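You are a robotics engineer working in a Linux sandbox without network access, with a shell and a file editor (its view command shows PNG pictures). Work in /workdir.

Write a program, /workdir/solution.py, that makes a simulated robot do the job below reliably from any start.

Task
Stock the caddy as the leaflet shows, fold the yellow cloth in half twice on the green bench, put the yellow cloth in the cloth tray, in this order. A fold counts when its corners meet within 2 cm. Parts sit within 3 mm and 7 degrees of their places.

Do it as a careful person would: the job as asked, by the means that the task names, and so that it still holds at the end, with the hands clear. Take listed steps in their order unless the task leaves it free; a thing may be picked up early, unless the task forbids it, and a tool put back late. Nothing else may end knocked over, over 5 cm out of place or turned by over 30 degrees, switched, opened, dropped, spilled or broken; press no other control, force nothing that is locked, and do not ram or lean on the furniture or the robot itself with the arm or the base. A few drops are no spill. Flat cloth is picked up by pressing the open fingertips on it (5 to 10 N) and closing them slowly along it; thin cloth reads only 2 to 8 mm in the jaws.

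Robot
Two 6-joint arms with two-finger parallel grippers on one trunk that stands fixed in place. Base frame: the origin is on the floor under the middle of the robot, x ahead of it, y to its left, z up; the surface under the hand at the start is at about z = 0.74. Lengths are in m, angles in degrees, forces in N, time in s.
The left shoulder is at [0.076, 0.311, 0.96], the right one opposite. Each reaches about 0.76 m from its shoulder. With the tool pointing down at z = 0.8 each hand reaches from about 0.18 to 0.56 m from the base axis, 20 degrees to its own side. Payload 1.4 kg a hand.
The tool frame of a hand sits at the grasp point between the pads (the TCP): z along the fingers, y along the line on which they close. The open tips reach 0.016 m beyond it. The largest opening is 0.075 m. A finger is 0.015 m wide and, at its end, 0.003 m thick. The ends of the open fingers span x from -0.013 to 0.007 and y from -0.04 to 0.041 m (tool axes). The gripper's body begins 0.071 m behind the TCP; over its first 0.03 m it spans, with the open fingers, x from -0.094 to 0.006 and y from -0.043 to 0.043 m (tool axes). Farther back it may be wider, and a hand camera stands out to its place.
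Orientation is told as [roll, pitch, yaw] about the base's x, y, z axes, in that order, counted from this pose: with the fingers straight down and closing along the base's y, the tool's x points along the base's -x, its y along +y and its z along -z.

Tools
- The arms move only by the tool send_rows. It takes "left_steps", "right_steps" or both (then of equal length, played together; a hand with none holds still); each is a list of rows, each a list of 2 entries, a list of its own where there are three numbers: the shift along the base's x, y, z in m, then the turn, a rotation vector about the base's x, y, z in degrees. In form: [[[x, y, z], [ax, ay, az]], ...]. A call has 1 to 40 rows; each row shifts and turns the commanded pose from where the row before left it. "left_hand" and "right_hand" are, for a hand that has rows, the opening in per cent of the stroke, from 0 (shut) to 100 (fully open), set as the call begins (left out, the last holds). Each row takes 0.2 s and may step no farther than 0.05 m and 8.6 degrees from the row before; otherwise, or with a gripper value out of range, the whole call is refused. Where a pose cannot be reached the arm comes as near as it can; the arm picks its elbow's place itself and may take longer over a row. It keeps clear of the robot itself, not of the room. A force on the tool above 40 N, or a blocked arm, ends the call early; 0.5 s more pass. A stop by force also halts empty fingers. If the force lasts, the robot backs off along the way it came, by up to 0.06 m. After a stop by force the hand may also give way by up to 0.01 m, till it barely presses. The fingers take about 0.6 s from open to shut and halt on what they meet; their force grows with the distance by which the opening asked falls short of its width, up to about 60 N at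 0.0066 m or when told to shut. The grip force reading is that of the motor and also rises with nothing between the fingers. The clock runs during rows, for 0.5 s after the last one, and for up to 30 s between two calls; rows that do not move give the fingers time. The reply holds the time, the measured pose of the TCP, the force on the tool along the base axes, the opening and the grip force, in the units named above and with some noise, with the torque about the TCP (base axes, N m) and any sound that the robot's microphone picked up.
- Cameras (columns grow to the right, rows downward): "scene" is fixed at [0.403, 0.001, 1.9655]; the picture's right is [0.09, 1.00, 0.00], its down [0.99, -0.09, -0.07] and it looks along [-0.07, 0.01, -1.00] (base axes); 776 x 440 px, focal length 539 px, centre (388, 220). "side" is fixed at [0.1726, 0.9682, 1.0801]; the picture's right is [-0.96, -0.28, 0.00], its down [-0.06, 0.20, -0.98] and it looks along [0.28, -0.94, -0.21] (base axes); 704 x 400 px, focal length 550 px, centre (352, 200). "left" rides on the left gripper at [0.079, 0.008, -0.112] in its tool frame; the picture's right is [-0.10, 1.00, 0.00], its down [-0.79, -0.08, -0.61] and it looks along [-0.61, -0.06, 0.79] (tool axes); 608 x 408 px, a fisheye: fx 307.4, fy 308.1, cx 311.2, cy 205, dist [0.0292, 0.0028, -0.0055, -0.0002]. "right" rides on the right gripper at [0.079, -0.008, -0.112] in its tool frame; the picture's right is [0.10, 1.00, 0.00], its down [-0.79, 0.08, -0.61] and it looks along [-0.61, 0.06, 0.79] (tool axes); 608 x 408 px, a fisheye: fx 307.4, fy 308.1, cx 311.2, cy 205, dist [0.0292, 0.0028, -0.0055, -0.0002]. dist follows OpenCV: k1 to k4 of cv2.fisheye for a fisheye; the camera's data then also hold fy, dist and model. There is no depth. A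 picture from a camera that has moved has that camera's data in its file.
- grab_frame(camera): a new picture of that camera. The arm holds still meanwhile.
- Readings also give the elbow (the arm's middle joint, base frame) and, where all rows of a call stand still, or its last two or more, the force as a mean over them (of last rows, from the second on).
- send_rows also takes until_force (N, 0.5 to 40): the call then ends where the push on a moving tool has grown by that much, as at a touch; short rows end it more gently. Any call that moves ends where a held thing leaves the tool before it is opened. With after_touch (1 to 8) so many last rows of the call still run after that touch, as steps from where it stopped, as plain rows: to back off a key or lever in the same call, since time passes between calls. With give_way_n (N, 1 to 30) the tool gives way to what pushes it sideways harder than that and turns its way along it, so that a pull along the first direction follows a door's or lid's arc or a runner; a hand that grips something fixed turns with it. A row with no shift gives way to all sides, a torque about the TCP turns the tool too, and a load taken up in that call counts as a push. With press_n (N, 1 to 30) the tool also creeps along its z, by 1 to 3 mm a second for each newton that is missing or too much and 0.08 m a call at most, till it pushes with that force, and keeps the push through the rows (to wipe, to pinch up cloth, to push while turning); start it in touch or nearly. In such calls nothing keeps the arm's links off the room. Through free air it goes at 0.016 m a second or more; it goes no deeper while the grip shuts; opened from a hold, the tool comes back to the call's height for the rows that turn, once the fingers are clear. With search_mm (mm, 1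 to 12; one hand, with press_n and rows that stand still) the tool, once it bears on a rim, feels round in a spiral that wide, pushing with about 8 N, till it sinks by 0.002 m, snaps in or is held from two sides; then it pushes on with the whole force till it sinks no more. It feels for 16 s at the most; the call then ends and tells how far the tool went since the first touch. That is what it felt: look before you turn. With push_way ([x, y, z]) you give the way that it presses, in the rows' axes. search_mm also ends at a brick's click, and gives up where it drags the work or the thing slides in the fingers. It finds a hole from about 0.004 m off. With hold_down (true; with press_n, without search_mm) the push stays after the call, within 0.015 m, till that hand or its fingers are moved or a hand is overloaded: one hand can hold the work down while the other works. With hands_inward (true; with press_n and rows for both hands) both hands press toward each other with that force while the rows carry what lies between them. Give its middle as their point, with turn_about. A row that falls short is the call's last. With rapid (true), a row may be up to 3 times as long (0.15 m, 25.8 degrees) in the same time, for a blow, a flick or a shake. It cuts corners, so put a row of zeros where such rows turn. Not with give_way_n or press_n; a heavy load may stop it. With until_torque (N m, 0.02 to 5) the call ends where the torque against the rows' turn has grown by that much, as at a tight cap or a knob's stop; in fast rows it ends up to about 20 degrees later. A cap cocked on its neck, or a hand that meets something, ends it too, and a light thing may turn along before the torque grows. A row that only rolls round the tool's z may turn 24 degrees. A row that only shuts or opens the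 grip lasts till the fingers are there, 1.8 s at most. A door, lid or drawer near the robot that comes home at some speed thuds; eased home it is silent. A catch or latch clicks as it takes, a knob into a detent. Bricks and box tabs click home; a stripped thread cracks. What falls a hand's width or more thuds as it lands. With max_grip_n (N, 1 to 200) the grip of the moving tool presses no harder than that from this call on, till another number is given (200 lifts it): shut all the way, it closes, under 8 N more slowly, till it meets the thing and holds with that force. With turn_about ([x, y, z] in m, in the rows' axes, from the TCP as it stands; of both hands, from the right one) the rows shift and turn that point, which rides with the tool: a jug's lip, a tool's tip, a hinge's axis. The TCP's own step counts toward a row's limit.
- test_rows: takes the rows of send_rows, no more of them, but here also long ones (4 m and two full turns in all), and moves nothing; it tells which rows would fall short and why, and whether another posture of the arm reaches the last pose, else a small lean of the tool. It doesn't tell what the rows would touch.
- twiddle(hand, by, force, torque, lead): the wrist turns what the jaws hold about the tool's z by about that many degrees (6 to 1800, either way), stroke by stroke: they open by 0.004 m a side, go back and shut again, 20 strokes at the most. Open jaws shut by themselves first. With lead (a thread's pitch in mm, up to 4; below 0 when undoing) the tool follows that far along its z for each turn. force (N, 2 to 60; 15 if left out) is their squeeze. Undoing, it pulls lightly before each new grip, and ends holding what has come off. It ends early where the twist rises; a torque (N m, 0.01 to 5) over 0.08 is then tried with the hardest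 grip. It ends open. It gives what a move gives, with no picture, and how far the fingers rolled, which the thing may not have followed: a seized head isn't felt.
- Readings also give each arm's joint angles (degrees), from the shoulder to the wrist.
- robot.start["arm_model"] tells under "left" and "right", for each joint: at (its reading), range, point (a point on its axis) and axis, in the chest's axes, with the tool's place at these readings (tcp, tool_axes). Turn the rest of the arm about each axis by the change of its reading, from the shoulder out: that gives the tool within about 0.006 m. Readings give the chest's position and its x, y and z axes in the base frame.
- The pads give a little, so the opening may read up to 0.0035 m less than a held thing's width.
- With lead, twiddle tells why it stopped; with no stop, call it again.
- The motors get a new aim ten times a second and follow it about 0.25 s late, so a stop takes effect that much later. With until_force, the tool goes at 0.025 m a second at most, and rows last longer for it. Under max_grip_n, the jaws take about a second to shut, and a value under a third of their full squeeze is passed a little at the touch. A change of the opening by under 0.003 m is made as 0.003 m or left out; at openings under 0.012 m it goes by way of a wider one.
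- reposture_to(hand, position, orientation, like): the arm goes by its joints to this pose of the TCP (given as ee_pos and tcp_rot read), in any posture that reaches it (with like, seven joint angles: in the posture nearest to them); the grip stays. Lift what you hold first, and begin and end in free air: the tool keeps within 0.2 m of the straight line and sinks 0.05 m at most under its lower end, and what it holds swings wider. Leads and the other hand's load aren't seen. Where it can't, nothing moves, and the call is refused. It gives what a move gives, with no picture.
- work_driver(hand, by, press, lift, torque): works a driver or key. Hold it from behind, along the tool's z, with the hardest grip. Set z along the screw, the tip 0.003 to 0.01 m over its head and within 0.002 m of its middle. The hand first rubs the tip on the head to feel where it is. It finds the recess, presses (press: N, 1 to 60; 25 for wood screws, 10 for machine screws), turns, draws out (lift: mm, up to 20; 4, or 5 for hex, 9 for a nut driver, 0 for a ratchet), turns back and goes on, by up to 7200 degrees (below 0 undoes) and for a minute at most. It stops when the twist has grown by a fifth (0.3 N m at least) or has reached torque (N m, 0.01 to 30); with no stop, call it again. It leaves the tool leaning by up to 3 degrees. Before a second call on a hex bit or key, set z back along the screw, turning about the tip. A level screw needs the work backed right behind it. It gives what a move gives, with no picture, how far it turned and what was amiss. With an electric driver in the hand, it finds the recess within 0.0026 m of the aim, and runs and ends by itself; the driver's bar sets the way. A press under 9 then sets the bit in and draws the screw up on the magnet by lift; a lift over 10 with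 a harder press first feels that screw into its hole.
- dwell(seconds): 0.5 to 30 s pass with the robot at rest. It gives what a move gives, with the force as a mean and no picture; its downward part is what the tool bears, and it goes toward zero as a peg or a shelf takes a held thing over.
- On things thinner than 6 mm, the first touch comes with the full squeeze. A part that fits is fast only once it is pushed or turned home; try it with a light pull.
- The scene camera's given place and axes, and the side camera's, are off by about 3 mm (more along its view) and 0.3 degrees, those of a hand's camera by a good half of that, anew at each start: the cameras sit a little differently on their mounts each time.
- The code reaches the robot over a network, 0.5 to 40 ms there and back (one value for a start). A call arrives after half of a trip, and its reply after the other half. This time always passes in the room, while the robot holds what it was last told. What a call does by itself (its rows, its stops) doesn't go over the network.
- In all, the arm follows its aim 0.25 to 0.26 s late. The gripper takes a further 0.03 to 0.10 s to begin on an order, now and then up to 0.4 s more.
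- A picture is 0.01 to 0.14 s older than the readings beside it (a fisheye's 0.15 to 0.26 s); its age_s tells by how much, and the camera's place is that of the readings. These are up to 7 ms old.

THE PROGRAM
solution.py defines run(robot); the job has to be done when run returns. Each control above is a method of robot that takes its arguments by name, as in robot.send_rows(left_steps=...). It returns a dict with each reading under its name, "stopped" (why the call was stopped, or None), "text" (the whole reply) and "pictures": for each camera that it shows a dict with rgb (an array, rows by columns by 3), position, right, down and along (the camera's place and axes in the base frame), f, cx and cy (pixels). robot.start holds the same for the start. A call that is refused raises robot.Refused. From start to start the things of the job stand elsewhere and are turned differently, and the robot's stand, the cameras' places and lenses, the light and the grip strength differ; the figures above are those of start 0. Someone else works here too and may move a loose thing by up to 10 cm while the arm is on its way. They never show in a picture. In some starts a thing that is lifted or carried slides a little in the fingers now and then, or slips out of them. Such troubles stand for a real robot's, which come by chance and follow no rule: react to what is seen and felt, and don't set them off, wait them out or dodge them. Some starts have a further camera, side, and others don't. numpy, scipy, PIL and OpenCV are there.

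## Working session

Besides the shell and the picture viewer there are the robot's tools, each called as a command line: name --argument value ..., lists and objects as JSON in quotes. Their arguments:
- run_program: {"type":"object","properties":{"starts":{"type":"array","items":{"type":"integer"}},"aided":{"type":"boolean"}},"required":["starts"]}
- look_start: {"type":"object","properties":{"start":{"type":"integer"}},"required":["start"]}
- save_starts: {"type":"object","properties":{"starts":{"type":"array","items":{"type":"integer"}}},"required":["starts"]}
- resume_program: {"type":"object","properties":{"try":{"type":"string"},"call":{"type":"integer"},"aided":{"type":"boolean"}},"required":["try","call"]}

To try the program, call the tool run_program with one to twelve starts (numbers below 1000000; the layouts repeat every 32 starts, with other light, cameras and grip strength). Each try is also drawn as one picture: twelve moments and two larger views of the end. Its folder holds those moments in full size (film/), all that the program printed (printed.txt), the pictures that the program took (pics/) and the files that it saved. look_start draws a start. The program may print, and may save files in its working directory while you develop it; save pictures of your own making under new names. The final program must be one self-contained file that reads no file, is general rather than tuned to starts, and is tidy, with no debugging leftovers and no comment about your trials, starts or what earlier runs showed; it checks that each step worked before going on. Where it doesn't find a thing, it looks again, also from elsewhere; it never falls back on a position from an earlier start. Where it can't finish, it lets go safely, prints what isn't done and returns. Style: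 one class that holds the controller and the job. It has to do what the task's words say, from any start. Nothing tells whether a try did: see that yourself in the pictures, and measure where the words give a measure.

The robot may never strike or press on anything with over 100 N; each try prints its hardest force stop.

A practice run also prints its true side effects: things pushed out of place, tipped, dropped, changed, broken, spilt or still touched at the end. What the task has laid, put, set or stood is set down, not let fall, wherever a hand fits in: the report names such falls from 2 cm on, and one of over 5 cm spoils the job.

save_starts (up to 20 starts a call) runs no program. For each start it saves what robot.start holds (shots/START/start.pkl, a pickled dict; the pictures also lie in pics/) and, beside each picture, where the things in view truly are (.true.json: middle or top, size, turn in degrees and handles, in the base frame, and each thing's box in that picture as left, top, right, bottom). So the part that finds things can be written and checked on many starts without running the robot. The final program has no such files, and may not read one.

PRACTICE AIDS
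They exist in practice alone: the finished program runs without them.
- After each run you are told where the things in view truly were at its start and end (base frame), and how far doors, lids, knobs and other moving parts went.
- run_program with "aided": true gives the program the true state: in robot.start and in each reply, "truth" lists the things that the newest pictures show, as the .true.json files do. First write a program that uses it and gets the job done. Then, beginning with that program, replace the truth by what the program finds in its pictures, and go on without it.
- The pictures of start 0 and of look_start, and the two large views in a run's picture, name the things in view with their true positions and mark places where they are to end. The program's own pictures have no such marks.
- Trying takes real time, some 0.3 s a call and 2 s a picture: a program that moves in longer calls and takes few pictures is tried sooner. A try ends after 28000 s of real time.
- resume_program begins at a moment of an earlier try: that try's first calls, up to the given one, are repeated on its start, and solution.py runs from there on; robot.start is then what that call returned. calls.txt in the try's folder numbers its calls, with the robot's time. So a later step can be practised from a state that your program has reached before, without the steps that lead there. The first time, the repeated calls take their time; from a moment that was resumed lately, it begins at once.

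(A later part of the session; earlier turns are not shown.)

```bash
cd /workdir; wc -l src/*.py; cat src/e_cloth.py
```

```text
   413 src/a_geometry.py
   315 src/b_vision.py
   410 src/c_core.py
   364 src/d_caddy.py
   474 src/e_cloth.py
    33 src/f_main.py
  2009 total

    # ---- seeing the cloth
    # Its corners are numbered anticlockwise, and edge k runs from corner k to the next. Edge 0 is the newest fold;
    # of the flat cloth, the edge on the right. The cloth's frame lies in its middle, with its x along edge 0.

    def corners(self, errors=None):
        return self.cloth + (self.errors if errors is None else errors)[self.slot["cloth"]].reshape(4, 3)

    def place_cloth(self, corners, doubt):
        """Starts afresh on corners that are about here."""
        slot, self.cloth = self.slot["cloth"], corners
        self.errors[slot] = self.doubt[slot] = self.doubt[:, slot] = 0
        self.doubt[slot, slot] = np.diag([doubt ** 2, doubt ** 2, 0] * 4)

    @staticmethod
    def edge_frame(corners, edge, corner):
        """A frame at one of an edge's corners, with its x pointing off the cloth."""
        return pose(corners[corner], rot_z(bearing(corners[(edge + 1) % 4] - corners[edge]) - np.pi / 2))

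    def cloth_frame(self, corners):
        """The cloth's frame, whose y is the line of the next fold, and half of its spans."""
        right, left = corners[:2].mean(0), corners[2:].mean(0)
        across = unit((left - right) * (1, 1, 0) if self.folds != 1 else np.cross(UP, corners[2] - corners[3]))
        half = np.array([norm(corners[2] - corners[3]), (left - right) @ across]) / 2
        return pose(np.r_[(left - half[1] * across)[:2], TABLE], rot_z(bearing(across) - np.pi / 2)), half

    def cloth_outline(self):
        """The points of the cloth's outline that are in clear view in the newest picture, and their normals."""
        mask_out(self.view, [apply(frame, lattice(*np.c_[-kind.half, kind.half], (0, kind.height))) for kind, frame in self.bodies("tray")])
        patch = cloth_patch(self.view)
        return np.zeros((2, 0, 3)) if patch is None else (patch.rim[patch.free], patch.normals[patch.free])

    def sight_cloth(self):
        """Learns from the cloth's outline near its corners in the newest picture. Gives the (corner, edge) pairs seen."""
        def offsets(errors, rays):
            eye = self.eye(camera, errors)
            rays = rays @ eye[:3, :3].T
            points = eye[:3, 3] + rays * (level - eye[2, 3]) / rays[..., 2:]
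            return apply(inv(self.edge_frame(self.corners(errors), edge, corner)), points)

        camera, seen, (points, normals) = self.view.camera, set(), self.cloth_outline()
        rays = apply(inv(self.view.pose), points)
        for span, corner, way in itertools.product(((0.045, 0.09), (0.006, 0.045)), range(4), (1, -1)):
            edge = (corner - (way < 0)) % 4
            frame, thickness = self.edge_frame(self.corners(), edge, corner), self.cloth[corner, 2] - self.ground
            beyond, _, above = apply(inv(frame), self.view.pose[:3, 3])
            level = self.ground + (thickness if beyond < 0 else 0.5 * MM)
            out, along, _ = offsets(self.errors, rays).T
            piece = np.flatnonzero((normals @ frame[:3, 0] > 0.85) & (way * along > span[0]) & (way * along < span[1]) & (abs(out) < 0.07))
            if len(piece) < 6:
                continue
            piece = piece[abs(out[piece] - np.sort(out[piece])[len(piece) // 2]) < 4 * MM]
            ray = rays[piece].mean(0)
            noise = 0.3 * thickness * (1 + abs(beyond) / above) + 0.04 * abs(along[piece].mean()) + 0.5 * norm(ray) / self.view.focal[0]
            if len(piece) >= 6 and self.learn(lambda errors: offsets(errors, ray)[0], noise, camera, "cloth"):
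                seen.add((corner, edge))
        self.say("SIGHT", camera, len(seen), *(self.corners()[:, :2] * 1000))
        return seen

    def survey_cloth(self):
        for _ in range(3):
            self.look_from_above()
            patch = cloth_patch(self.view)
            if patch is not None:
                options = [np.roll(corners_of(patch), k, 0) for k in range(4)]
                corners = min(options, key=lambda option: abs(wrap(bearing(option[1] - option[0]) - self.cloth_yaw)))
                self.place_cloth(corners + np.outer(self.ground - TABLE + MM * np.array(CORNER_HEIGHTS[self.folds]), UP), 0.02)
                self.sight_cloth()
                return self.corners()
        raise RuntimeError("the cloth is nowhere to be seen")

    # ---- planning the cloth's moves

    def bench_cost(self):
        """A function that tells how badly the cloth would lie on a rectangle, given by its frame and half its spans."""
        floor, things = room_map(self.overview, "bench", "yellow"), cKDTree(self.obstacles()[:, :2])

        def cost(frame, half):
            points = apply(frame, lattice(*np.linspace(-half, half, 11).T, [0]))
            room = min(floor(points).min() + 0.015, things.query(points[:, :2])[0].min())
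            return (max(0.02 - room, 0) / 0.008) ** 2

        return cost

    @staticmethod
    def between(start, end, share):
        return pose(start[:3, 3] + share * (end - start)[:3, 3], blend(start, end, share)[:3, :3])

    @staticmethod
    def fingertips(place, heading, tilt, roll=0.0):
        """The tool's pose with the tips of its leaning fingers at a place."""
        return pose(place, leaning(heading, tilt) @ rot_z(-roll)) @ pose(-TIP)

    @staticmethod
    def course_strain(hand, tools, obstacles, opening=0.04):
        """The mean strain of poses near the bench. To press there, an arm must be neither stretched nor close to the body."""
        strain = 0
        for tool in tools:
            spare = body_margin(hand, tool) - 0.012, inverse(hand, tool)[2] - JOINT_LOW[2]
            if min(spare) <= 0 or strain == np.inf:
                return np.inf
            strain += strain_of(hand, shifted(tool, 8 * MM * UP), opening, obstacles) + (0.01 / spare[0]) ** 2 + (14 * DEG / spare[1]) ** 2
        return strain / len(tools)

    def fold_grasp(self, hand, tilt, half_width):
        """A tool's pose in the fold's frame: at one end of the fold, leaning in along it, and closing across it."""
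        return self.fingertips((0, SIDE[hand] * (half_width - PINCHES[self.folds].inset[hand == "right"]), 0), -SIDE[hand] * np.pi / 2, tilt)

    @staticmethod
    def laying(end):
        """A fold's poses from hanging to lying at end, with the cloth trailing along its x.

        The hanging edge is first swept along the bench, which draws all layers taut.
        """
        heights = np.r_[HANGING, 0.147, 0.135, np.linspace(0.122, LYING, 7)]
        trails = np.interp(heights, (LYING, 0.122, 0.147), (0, 0.11, 0.19))
        return [end @ pose((trail, 0, height), rot_y(-45 * DEG * (1 - 2 * height))) for trail, height in zip(trails, heights)]

    def plan_fold(self, fold, half, cost, obstacles):
        """The easiest way to pinch the cloth along the fold and lay it down near by."""
        ends, best = [], Bag(strain=np.inf)
        for back, aside in itertools.product(np.arange(0, 0.19, 0.02), np.arange(-0.04, 0.05, 0.02)):
            end = fold @ pose((-back, aside, 0))
            lying = end @ pose((SHEET / 4, 0, 0))
            ends.append((cost(lying, np.array([SHEET / 4 + 0.01, half[1]])) + (norm(lying[:2, 3] - WORK_PLACE) / 0.08) ** 2, end))
        pinching = {hand: {tilt * DEG: k / 4 + self.course_strain(hand, [fold @ self.fold_grasp(hand, tilt * DEG, half[1])], obstacles)
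                           for k, tilt in enumerate(PINCHES[self.folds].tilts)} for hand in HANDS}
        least = sum(min(strains.values()) for strains in pinching.values())
        for strain, end in sorted(ends, key=lambda option: option[0])[:16]:
            if strain + least >= best.strain:
                break
            tilts, laying = {}, self.laying(end)
            for hand in HANDS:
                strains = {tilt: first + self.course_strain(hand, [frame @ self.fold_grasp(hand, tilt, half[1]) for frame in laying[::9]], obstacles, 0.02)
                           for tilt, first in pinching[hand].items() if first < np.inf}
                tilts[hand] = min(strains, key=strains.get)
                strain += strains[tilts[hand]]
            if strain < best.strain:
                best = Bag(strain=strain, tilts=tilts, end=end, laying=laying)
        best.strain += cost(fold, half)
        return best

    def plan_slide(self, start, half, cost, obstacles):
        """The best way to slide the cloth, under two pressing hands, to where it is easy to fold."""
        ends, best = [], Bag(strain=np.inf)
        for x, y, yaw in itertools.product(np.arange(-0.06, 0.07, 0.02), np.arange(-0.1, 0.11, 0.02), (-20, -10, 0, 10, 20)):
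            end = pose((*(WORK_PLACE + (x, y)), TABLE), rot_z(yaw * DEG))
            effort = norm(difference(start, end) / (0.2, 0.2, 1, 1, 1, 1.5)) ** 2 + 0.2 * cost(self.between(start, end, 0.6), half)
            ends.append((effort + cost(end, half) + (np.hypot(x, y) / 0.08) ** 2 + (yaw / 20) ** 2, effort, end))
        spots = np.array(PRESS_SPOTS[self.folds]) * (-1 if self.folds and start[1, 0] > 0.3 else 1, 1, 1)
        for _, strain, end in sorted(ends, key=lambda option: option[0])[:20]:
            strain += self.plan_fold(end, half, cost, obstacles).strain
            if strain >= best.strain:
                continue
            shares, options = np.linspace(0, 1, 9), {hand: [] for hand in HANDS}
            for hand, spot in zip(HANDS, spots):
                places = [apply(self.between(start, end, share), spot * (1 + 0.03 * share)) for share in shares]
                headings = np.array([bearing(place - SHOULDER[hand]) for place in places])
                rolls = difference(start, end)[5] * shares - headings
                for tilt, offset in itertools.product((10, 20, 30, 38), (0, -35, 35)):
                    tools = [self.fingertips(place, heading, tilt * DEG, roll - rolls[[0, -1]].mean() + offset * DEG)
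                             for place, heading, roll in zip(places, headings, rolls)]
                    options[hand].append((self.course_strain(hand, tools[::4], obstacles, 0), tools))
                options[hand] = sorted(options[hand], key=lambda option: option[0])[:4]
            for (first, left), (second, right) in itertools.product(*options.values()):
                total = strain + 0.3 * (first + second)
                if total < best.strain:
                    total += (0.03 / max(min(map(hands_apart, left[::2], right[::2])) - 0.015, 1e-4)) ** 2
                if total < best.strain:
                    best = Bag(strain=total, tools={"left": left, "right": right}, opening=0, end=end)
        return best

    # ---- handling the cloth

    def rise(self, hands, height=0.06):
        self.move({hand: shifted(self.frame(hand), height * UP) for hand in hands}, pace=0.02)

    def carry(self, tools, **options):
        """Moves the hands together through lists of poses."""
        self.follow({hand: [inverse(hand, tool) for tool in tools[hand]] for hand in tools}, **options)

    def close_in(self, goals):
        """Brings the hands down near to their goals, a function of the cloth's place, which they refine by looking."""
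        def above(height):
            return {hand: shifted(tool, height * UP) for hand, tool in goals().items()}

        self.travel(above(0.1))
        for height in (0.05, 0.015):
            for hand in goals():
                self.look(hand)
                self.sight_cloth()
            self.move(above(height), pace=0.02)
        for hand in goals():
            self.look(hand)
            self.sight_cloth()

    def press(self, goals, push):
        """Lowers the fingertips onto the cloth, and only then bears down on it."""
        self.carry({hand: [shifted(tool, 4 * MM * UP), tool, tool] for hand, tool in goals.items()}, pace=0.008, push=push, settle=2)

    def slide_cloth(self, slide):
        push = dict.fromkeys(slide.tools, -6 * UP)
        self.grip(dict.fromkeys(slide.tools, slide.opening))
        self.travel({hand: shifted(tools[0], 0.04 * UP) for hand, tools in slide.tools.items()})
        self.press({hand: tools[0] for hand, tools in slide.tools.items()}, push)
        self.carry({hand: tools[1:] for hand, tools in slide.tools.items()}, pace=0.012, push=push, pushing=True)
        self.rise(slide.tools)

    def set_tips(self, heights, **options):
        """Takes the fingertips straight up or down to these heights above the bench."""
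        self.move({hand: shifted(self.frame(hand), (TABLE + height - apply(self.frame(hand), TIP)[2]) * UP)
                   for hand, height in zip(HANDS, heights)}, settle=2, **options)

    def draw_up(self, goals):
        """Presses both hands on the cloth, pulls it taut, draws it up between the fingers and eases off. Gives their poses."""
        pinch = PINCHES[self.folds]
        self.grip(dict.fromkeys(HANDS, pinch.opening))
        self.close_in(goals)
        tools, down = goals(), dict.fromkeys(HANDS, -pinch.push * UP)
        self.press(tools, down)
        frame, half = self.cloth_frame(self.corners())
        slack = 0 if self.folds else max(SHEET / 2 - half[1], 0)
        tools = {hand: shifted(tools[hand], SIDE[hand] * slack * frame[:3, 1]) for hand in HANDS}
        self.move(tools, push={hand: down[hand] + SIDE[hand] * 3.5 * frame[:3, 1] for hand in HANDS}, pace=0.006)
        self.cl("touch")
        for hand in HANDS:
            self.learn(lambda errors: apply(self.frame(hand, errors), TIP)[2] - TABLE - (1.1 + 1.5 * self.folds) * MM, MM, hand)
        self.grip(dict(zip(HANDS, pinch.drawn)), force=GENTLE_GRIP, rows=12, fumbling=True)
        self.cl("tent")
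        self.set_tips(pinch.eased, fumbling=True)
        self.cl("eased")
        return tools

    def pinch(self, goals):
        """Pinches the cloth with both hands. False if the jaws do not read all its layers.

        At the doubled cloth's open edge only the top layer would follow the fingers. So the right
        hand, at the closed edge, first lifts both layers into a ridge, and the left one closes on that.
        """
        tools, closing = self.draw_up(goals), HANDS
        if self.folds:
            across, closing = self.cloth_frame(self.corners())[0][:3, 1], ["left"]
            self.grip({"left": GATHER_OPENING, "right": 0}, force=GENTLE_GRIP, rows=5, fumbling=True)
            self.grip({"right": 0}, fumbling=True)
            self.move({"left": shifted(tools["left"], RIDGE.clamp * UP - RIDGE.inward * across),
                       "right": shifted(tools["right"], RIDGE.lift * UP)}, pace=0.012, fumbling=True)
            self.cl("arch", "left")
        self.grip(dict.fromkeys(closing, 0), force=GENTLE_GRIP, rows=5, fumbling=True)
        self.cl("soft")
        self.grip(dict.fromkeys(HANDS, 0), fumbling=True)
        self.say("PINCH", *["%s soft 0 firm %.1f %s" % (hand, self.arms[hand].gap * 1000, self.arms[hand].force) for hand in HANDS])
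        self.cl("pinched", *HANDS)
        least, most = PINCHES[self.folds].gaps
        return all(least < self.arms[hand].gap < most for hand in HANDS) and not self.redo()

    def unpinch(self):
        """Undoes a pinch: the fingers press again and smooth the cloth out as they open."""
        pinch = PINCHES[self.folds]
        self.set_tips([pinch.eased[1]] * 2, pace=0.012, fumbling=True)
        self.grip(dict(zip(HANDS, pinch.drawn)), rows=3)
        self.set_tips((0, 0), push=dict.fromkeys(HANDS, -pinch.push / 2 * UP))
        self.grip(dict.fromkeys(HANDS, pinch.opening + 4 * MM), rows=4)
        self.rise(HANDS, 0.05)
        self.cl("undone", *HANDS)

    def make_room(self):
        """Slides the cloth to where both hands can fold it, and gives the plan for that."""
        for attempt in range(4):
            (frame, half), cost, obstacles = self.cloth_frame(self.survey_cloth()), self.bench_cost(), self.obstacles()
            self.cl("survey")
            plan = self.plan_fold(frame, half, cost, obstacles)
            self.say("HERE %.1f" % plan.strain, frame[:2, 3] * 1000, round(bearing(frame[:, 0]) / DEG), half * 2000)
            if plan.strain < (6 if self.folds else 14) + 2 * attempt or attempt == 3:
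                break
            slide = self.plan_slide(frame, half, cost, obstacles)
            if slide.strain >= plan.strain - 2:
                break
            self.say("SLIDE %.1f" % slide.strain, slide.end[:2, 3] * 1000, round(bearing(slide.end[:, 0]) / DEG))
            self.slide_cloth(slide)
            self.cloth_yaw = bearing(slide.end[:, 0])
        if plan.strain == np.inf:
            raise RuntimeError("there is no room to fold the cloth")
        self.say("PLAN %.1f" % plan.strain, plan.end[:2, 3] * 1000, [round(t / DEG) for t in plan.tilts.values()])
        return plan

    def fold(self):
        """Pinches the cloth at both ends of its midline, lifts it till both halves hang, and lays it down sideways."""
        def goals():
            frame, half = self.cloth_frame(self.corners())
            return {hand: frame @ self.fold_grasp(hand, tilt, half[1]) for hand, tilt in plan.tilts.items()}

        def hold(hand, frame, stretch):
            if hand == "left" and self.folds:
                frame, stretch = frame @ pose(-RIDGE.deeper * UP), stretch - RIDGE.inward
                frame[2, 3] = max(frame[2, 3], TABLE + LYING)
            return frame @ self.fold_grasp(hand, plan.tilts[hand], width + stretch)

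        def take(frames, stretch=PINCHES[self.folds].stretch, **options):
            self.carry({hand: [hold(hand, frame, stretch) for frame in frames] for hand in HANDS}, **options)

        plan = self.make_room()
        if not self.pinch(goals) and self.bad_pinches < 3:
            self.bad_pinches += 1
            self.unpinch()
            raise RuntimeError("the fingers did not get all layers of the cloth")
        fold, half = self.cloth_frame(self.corners())
        width, path = half[1] if self.folds else SHEET / 2, plan.laying
        first, top = shifted(fold, (0.015 + self.folds * RIDGE.lift) * UP), shifted(fold, HANGING * UP)
        take([first], pace=0.008)
        take([blend(first, top, share) for share in np.linspace(0.25, 1, 4)], pace=0.025)
        take([blend(top, path[0], share) for share in np.linspace(0.125, 1, 8)], pace=0.025, settle=3)
        self.cl("lifted", *HANDS)
        take(path, pace=0.015)
        take(path[-1:], 0, pace=0.01)
        self.cl("laid", *HANDS)
        self.grip(dict.fromkeys(HANDS, 0.025), rows=3)
        self.move({hand: self.frame(hand) @ pose(-0.04 * UP) for hand in HANDS}, pace=0.015)
        self.rise(HANDS, 0.05)
        self.folds, self.cloth_yaw = self.folds + 1, bearing(plan.end[:, 0]) - np.pi / 2

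    def spans(self):
        """Surveys the cloth and gives its two spans, the longer one first."""
        return np.sort(2 * self.cloth_frame(self.survey_cloth())[1])[::-1]

    def fold_cloth(self):
        self.survey_cloth()
        places = [self.corners().mean(0)] + [self.frame(name)[:3, 3] for name in self.things if name == "tray"]
        for place, side in itertools.product(places[::-1], (-0.25, 0.25)):
            self.peer("right", place, side)
            self.sight_cloth()
        for _ in range(8):
            self.attempt(self.fold)
            spans = self.spans()
            self.say("SPANS", spans * 1000)
            self.folds = int((spans < 0.75 * SHEET).sum())
            if self.folds == 2:
                break
        if spans[0] > SHEET / 2 + 0.03:
            raise RuntimeError("its corners do not meet")

    # ---- towing the cloth into the tray

    def tow_hold(self):
        """A frame at the corner where both folds meet, with its x along the cloth's diagonal."""
        corners = self.corners() * (1, 1, 0) + TABLE * UP
        return pose(corners[1], rot_z(bearing(unit(corners[0] - corners[1]) + unit(corners[2] - corners[1]))))

    @staticmethod
    def run_up(askew):
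        """How far from the tray's middle the cloth's must be, this far off its diagonal, to leave room for a finger."""
        return TOW.arm + 0.032 + TRAY.half[0] / np.cos(np.pi / 4 - abs(askew))

    @staticmethod
    def scooping(opening, depth):
        """The place of the fingertips in a fold's frame, with one of them this far in on top of the cloth."""
        return pose((depth, 0, 0.006), rot_y(-SCOOP_ROLL)) @ pose((-opening / 2, 0, 0))

    def plan_towing(self, middle, obstacles):
        """The easiest way to take the fold at the back of the frame middle, and to tow the cloth straight into the tray."""
        tray, best = self.frame("tray"), Bag(strain=np.inf)
        hold, way = middle @ pose((-TOW.arm, 0, 0)), (tray - middle)[:3, 3] * (1, 1, 0)
        skew, askew = wrap(bearing(-way) - bearing(middle[:, 0])), wrap(bearing(way) - bearing(tray[:, 0]) + np.pi / 4, np.pi / 2)
        if norm(way) < self.run_up(askew) - 0.012 or abs(skew) > 12 * DEG:
            return best
        start = apply(hold, (TOW.depth, 0, 0))
        end = middle[:3, 3] + way + (TOW.arm - TOW.depth + TOW.past) * unit(way) + TOW.left * np.cross(UP, unit(way))
        length = norm(end - start)
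        gone = np.r_[0.005, 0.015, np.linspace(0.03, length - 0.03, 8), length - 0.012, length]
        heights = np.interp(gone, (0, 0.03, length - 0.03, length - 0.012, length), (0.01, TOW.height, TOW.height, 0.03, 0.014))
        for heading, tilt in itertools.product((np.pi / 2, -np.pi / 2), (0, 12, 24, 36)):
            grasp = pose(-9 * MM * np.cos(tilt * DEG) * heading_vector(heading)) @ self.fingertips((0, 0, 0), heading, tilt * DEG)
            first = self.course_strain("right", [hold @ self.scooping(0.04, TOW.depth) @ grasp], obstacles)
            for k, roll in enumerate((30 * DEG, 15 * DEG)):
                strain = first + (tilt / 35) ** 2 + k
                if strain < best.strain:
                    tools = [pose(start + far * unit(end - start) + height * UP, hold[:3, :3] @ rot_z(skew * min(far / 0.06, 1))
                                  @ rot_y(-np.interp(far, (0, 0.03), (SCOOP_ROLL, roll)))) @ grasp for far, height in zip(gone, heights)]
                    strain += self.course_strain("right", tools[::-3], obstacles, 0.02)
                if strain < best.strain:
                    best = Bag(strain=strain, grasp=grasp, tools=tools, yaw=bearing(-way))
                    self.say_info = (round(skew / DEG), round(askew / DEG), round(norm(way) * 1000), round(heading), tilt, round(roll / DEG))
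        best.strain += (skew / (4 * DEG)) ** 2 + (askew / (16 * DEG)) ** 2
        return best

    def plan_launch(self, start, cost, obstacles):
        """The best way to slide the folded cloth, under the open right hand, to where it can be towed from."""
        tray, half, best = self.frame("tray"), np.full(2, SHEET / 4), Bag(strain=np.inf)
        for quarter, askew in itertools.product(range(4), (0, -10, 10, -20, 20, -28, 28)):
            end = pose(np.r_[tray[:2, 3], TABLE], rot_z(bearing(tray[:, 0]) + (90 * quarter + askew + 45) * DEG))
            end = end @ pose((self.run_up(askew * DEG), 0, 0))
            frames = [self.between(start, end, share) for share in np.linspace(0, 1, 9)]
            strain = norm(difference(start, end) / (0.2, 0.2, 1, 1, 1, 1.5)) ** 2 + (askew / 16) ** 2
            costs = [cost(frame @ pose(rotation=rot_z(np.pi / 4)), half) for frame in frames[2::2]]
            strain += max(costs[:-1]) / 2 + costs[-1]
            if strain < best.strain:
                strain += self.plan_towing(end, obstacles).strain - (askew / 16) ** 2
            for heading, tilt in itertools.product(range(0, 360, 30), (5, 16, 27, 38)):
                if strain < best.strain:
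                    tools = [frame @ self.fingertips(6 * MM * UP, heading * DEG, tilt * DEG) for frame in frames]
                    total = strain + 0.3 * self.course_strain("right", tools[::-2], obstacles, GATHER_OPENING) + (tilt / 40) ** 2
                    if total < best.strain:
                        best = Bag(strain=total, tools={"right": tools}, opening=GATHER_OPENING, end=end)
        return best

    def line_up(self):
        """Slides the folded cloth to where it can be towed into the tray, and gives the plan for that."""
        for attempt in range(4):
            self.survey_cloth()
            self.cl("LAUNCH" if attempt else "FOLD2")
            middle, obstacles = self.tow_hold() @ pose((TOW.arm, 0, 0)), self.obstacles()
            plan = self.plan_towing(middle, obstacles)
            self.say("HERE %.1f" % plan.strain, middle[:2, 3] * 1000, round(bearing(middle[:, 0]) / DEG))
            if plan.strain < 6 + 2 * attempt or attempt == 3:
                break
            slide = self.plan_launch(middle, self.bench_cost(), obstacles)
            if slide.strain >= plan.strain - 1:
                break
            self.say("SLIDE %.1f" % slide.strain, slide.end[:2, 3] * 1000, round(bearing(slide.end[:, 0]) / DEG))
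            self.slide_cloth(slide)
            self.cloth_yaw += bearing(slide.end[:, 0]) - bearing(middle[:, 0])
        if plan.strain == np.inf:
            raise RuntimeError("there is no way to the tray")
        self.say("PLAN3 %.1f" % plan.strain, self.say_info)
        return plan

    def scoop(self, grasp):
        """Grips the first fold: one finger stays on top of the cloth while the other slides in against the fold."""
        for depth in TOW.depth + np.array([0, 0.007, 0.014]):
            openings = np.linspace(depth + 0.016, 0.012, 5)
            self.grip({"right": openings[0]})
            self.close_in(lambda: {"right": self.tow_hold() @ self.scooping(openings[0], depth) @ grasp})
            tools = [self.tow_hold() @ self.scooping(opening, depth) @ grasp for opening in openings]
            self.press({"right": tools[0]}, {"right": -4 * UP})
            self.cl("touch", "right")
            push = {"right": 4 * (0.5 * self.tow_hold()[:3, 0] - UP)}
            for tool, opening in zip(tools[1:], openings[1:]):
                self.carry({"right": [tool]}, push=push, pushing=True, fumbling=True, max_grip_n=15, right_hand=100 * opening / STROKE)
            self.grip({"right": 0}, force=15, rows=4, fumbling=True)
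            self.grip({"right": 0}, fumbling=True)
            self.say("PINCH %.1f" % (self.arms["right"].gap * 1000))
            self.cl("pinched", "right")
            if self.arms["right"].gap > 1.2 * MM:
                return
            self.grip({"right": 0.03})
            self.rise(["right"], 0.04)
        raise RuntimeError("the fingers do not get hold of the folded cloth")

    def tow(self):
        """Tows the folded cloth straight over the tray's rim, which keeps its layers together."""
        plan, tray = self.line_up(), self.frame("tray")
        self.scoop(plan.grasp)
        if "tray" not in self.look("scene") and self.find("tray", 0.14) and norm((self.frame("tray") - tray)[:2, 3]) > 0.015:
            raise RuntimeError("the tray has been moved")
        self.carry({"right": plan.tools}, pace=0.012)
        self.grip({"right": 0.03}, rows=3)
        self.cl("open")
        self.move({"right": self.frame("right") @ pose(-0.04 * UP)}, pace=0.015)
        self.rise(["right"], 0.05)
        self.ground, self.cloth_yaw = TABLE + 4 * MM, plan.yaw

    def stow_cloth(self):
        if self.folds < 2:
            raise RuntimeError("it is not folded")
        if "tray" not in self.things:
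            self.search_for("tray")
        for _ in range(3):
            self.attempt(self.tow)
            inside = abs(apply(inv(self.frame("tray")), self.survey_cloth())[:, :2]) - TRAY.half
            self.cl("TRAY")
            self.say("INSIDE", inside.max() * 1000)
            if inside.mean(0).max() < 0:
                break
        if inside.max() > 0.015:
            raise RuntimeError("it is not wholly inside")
```

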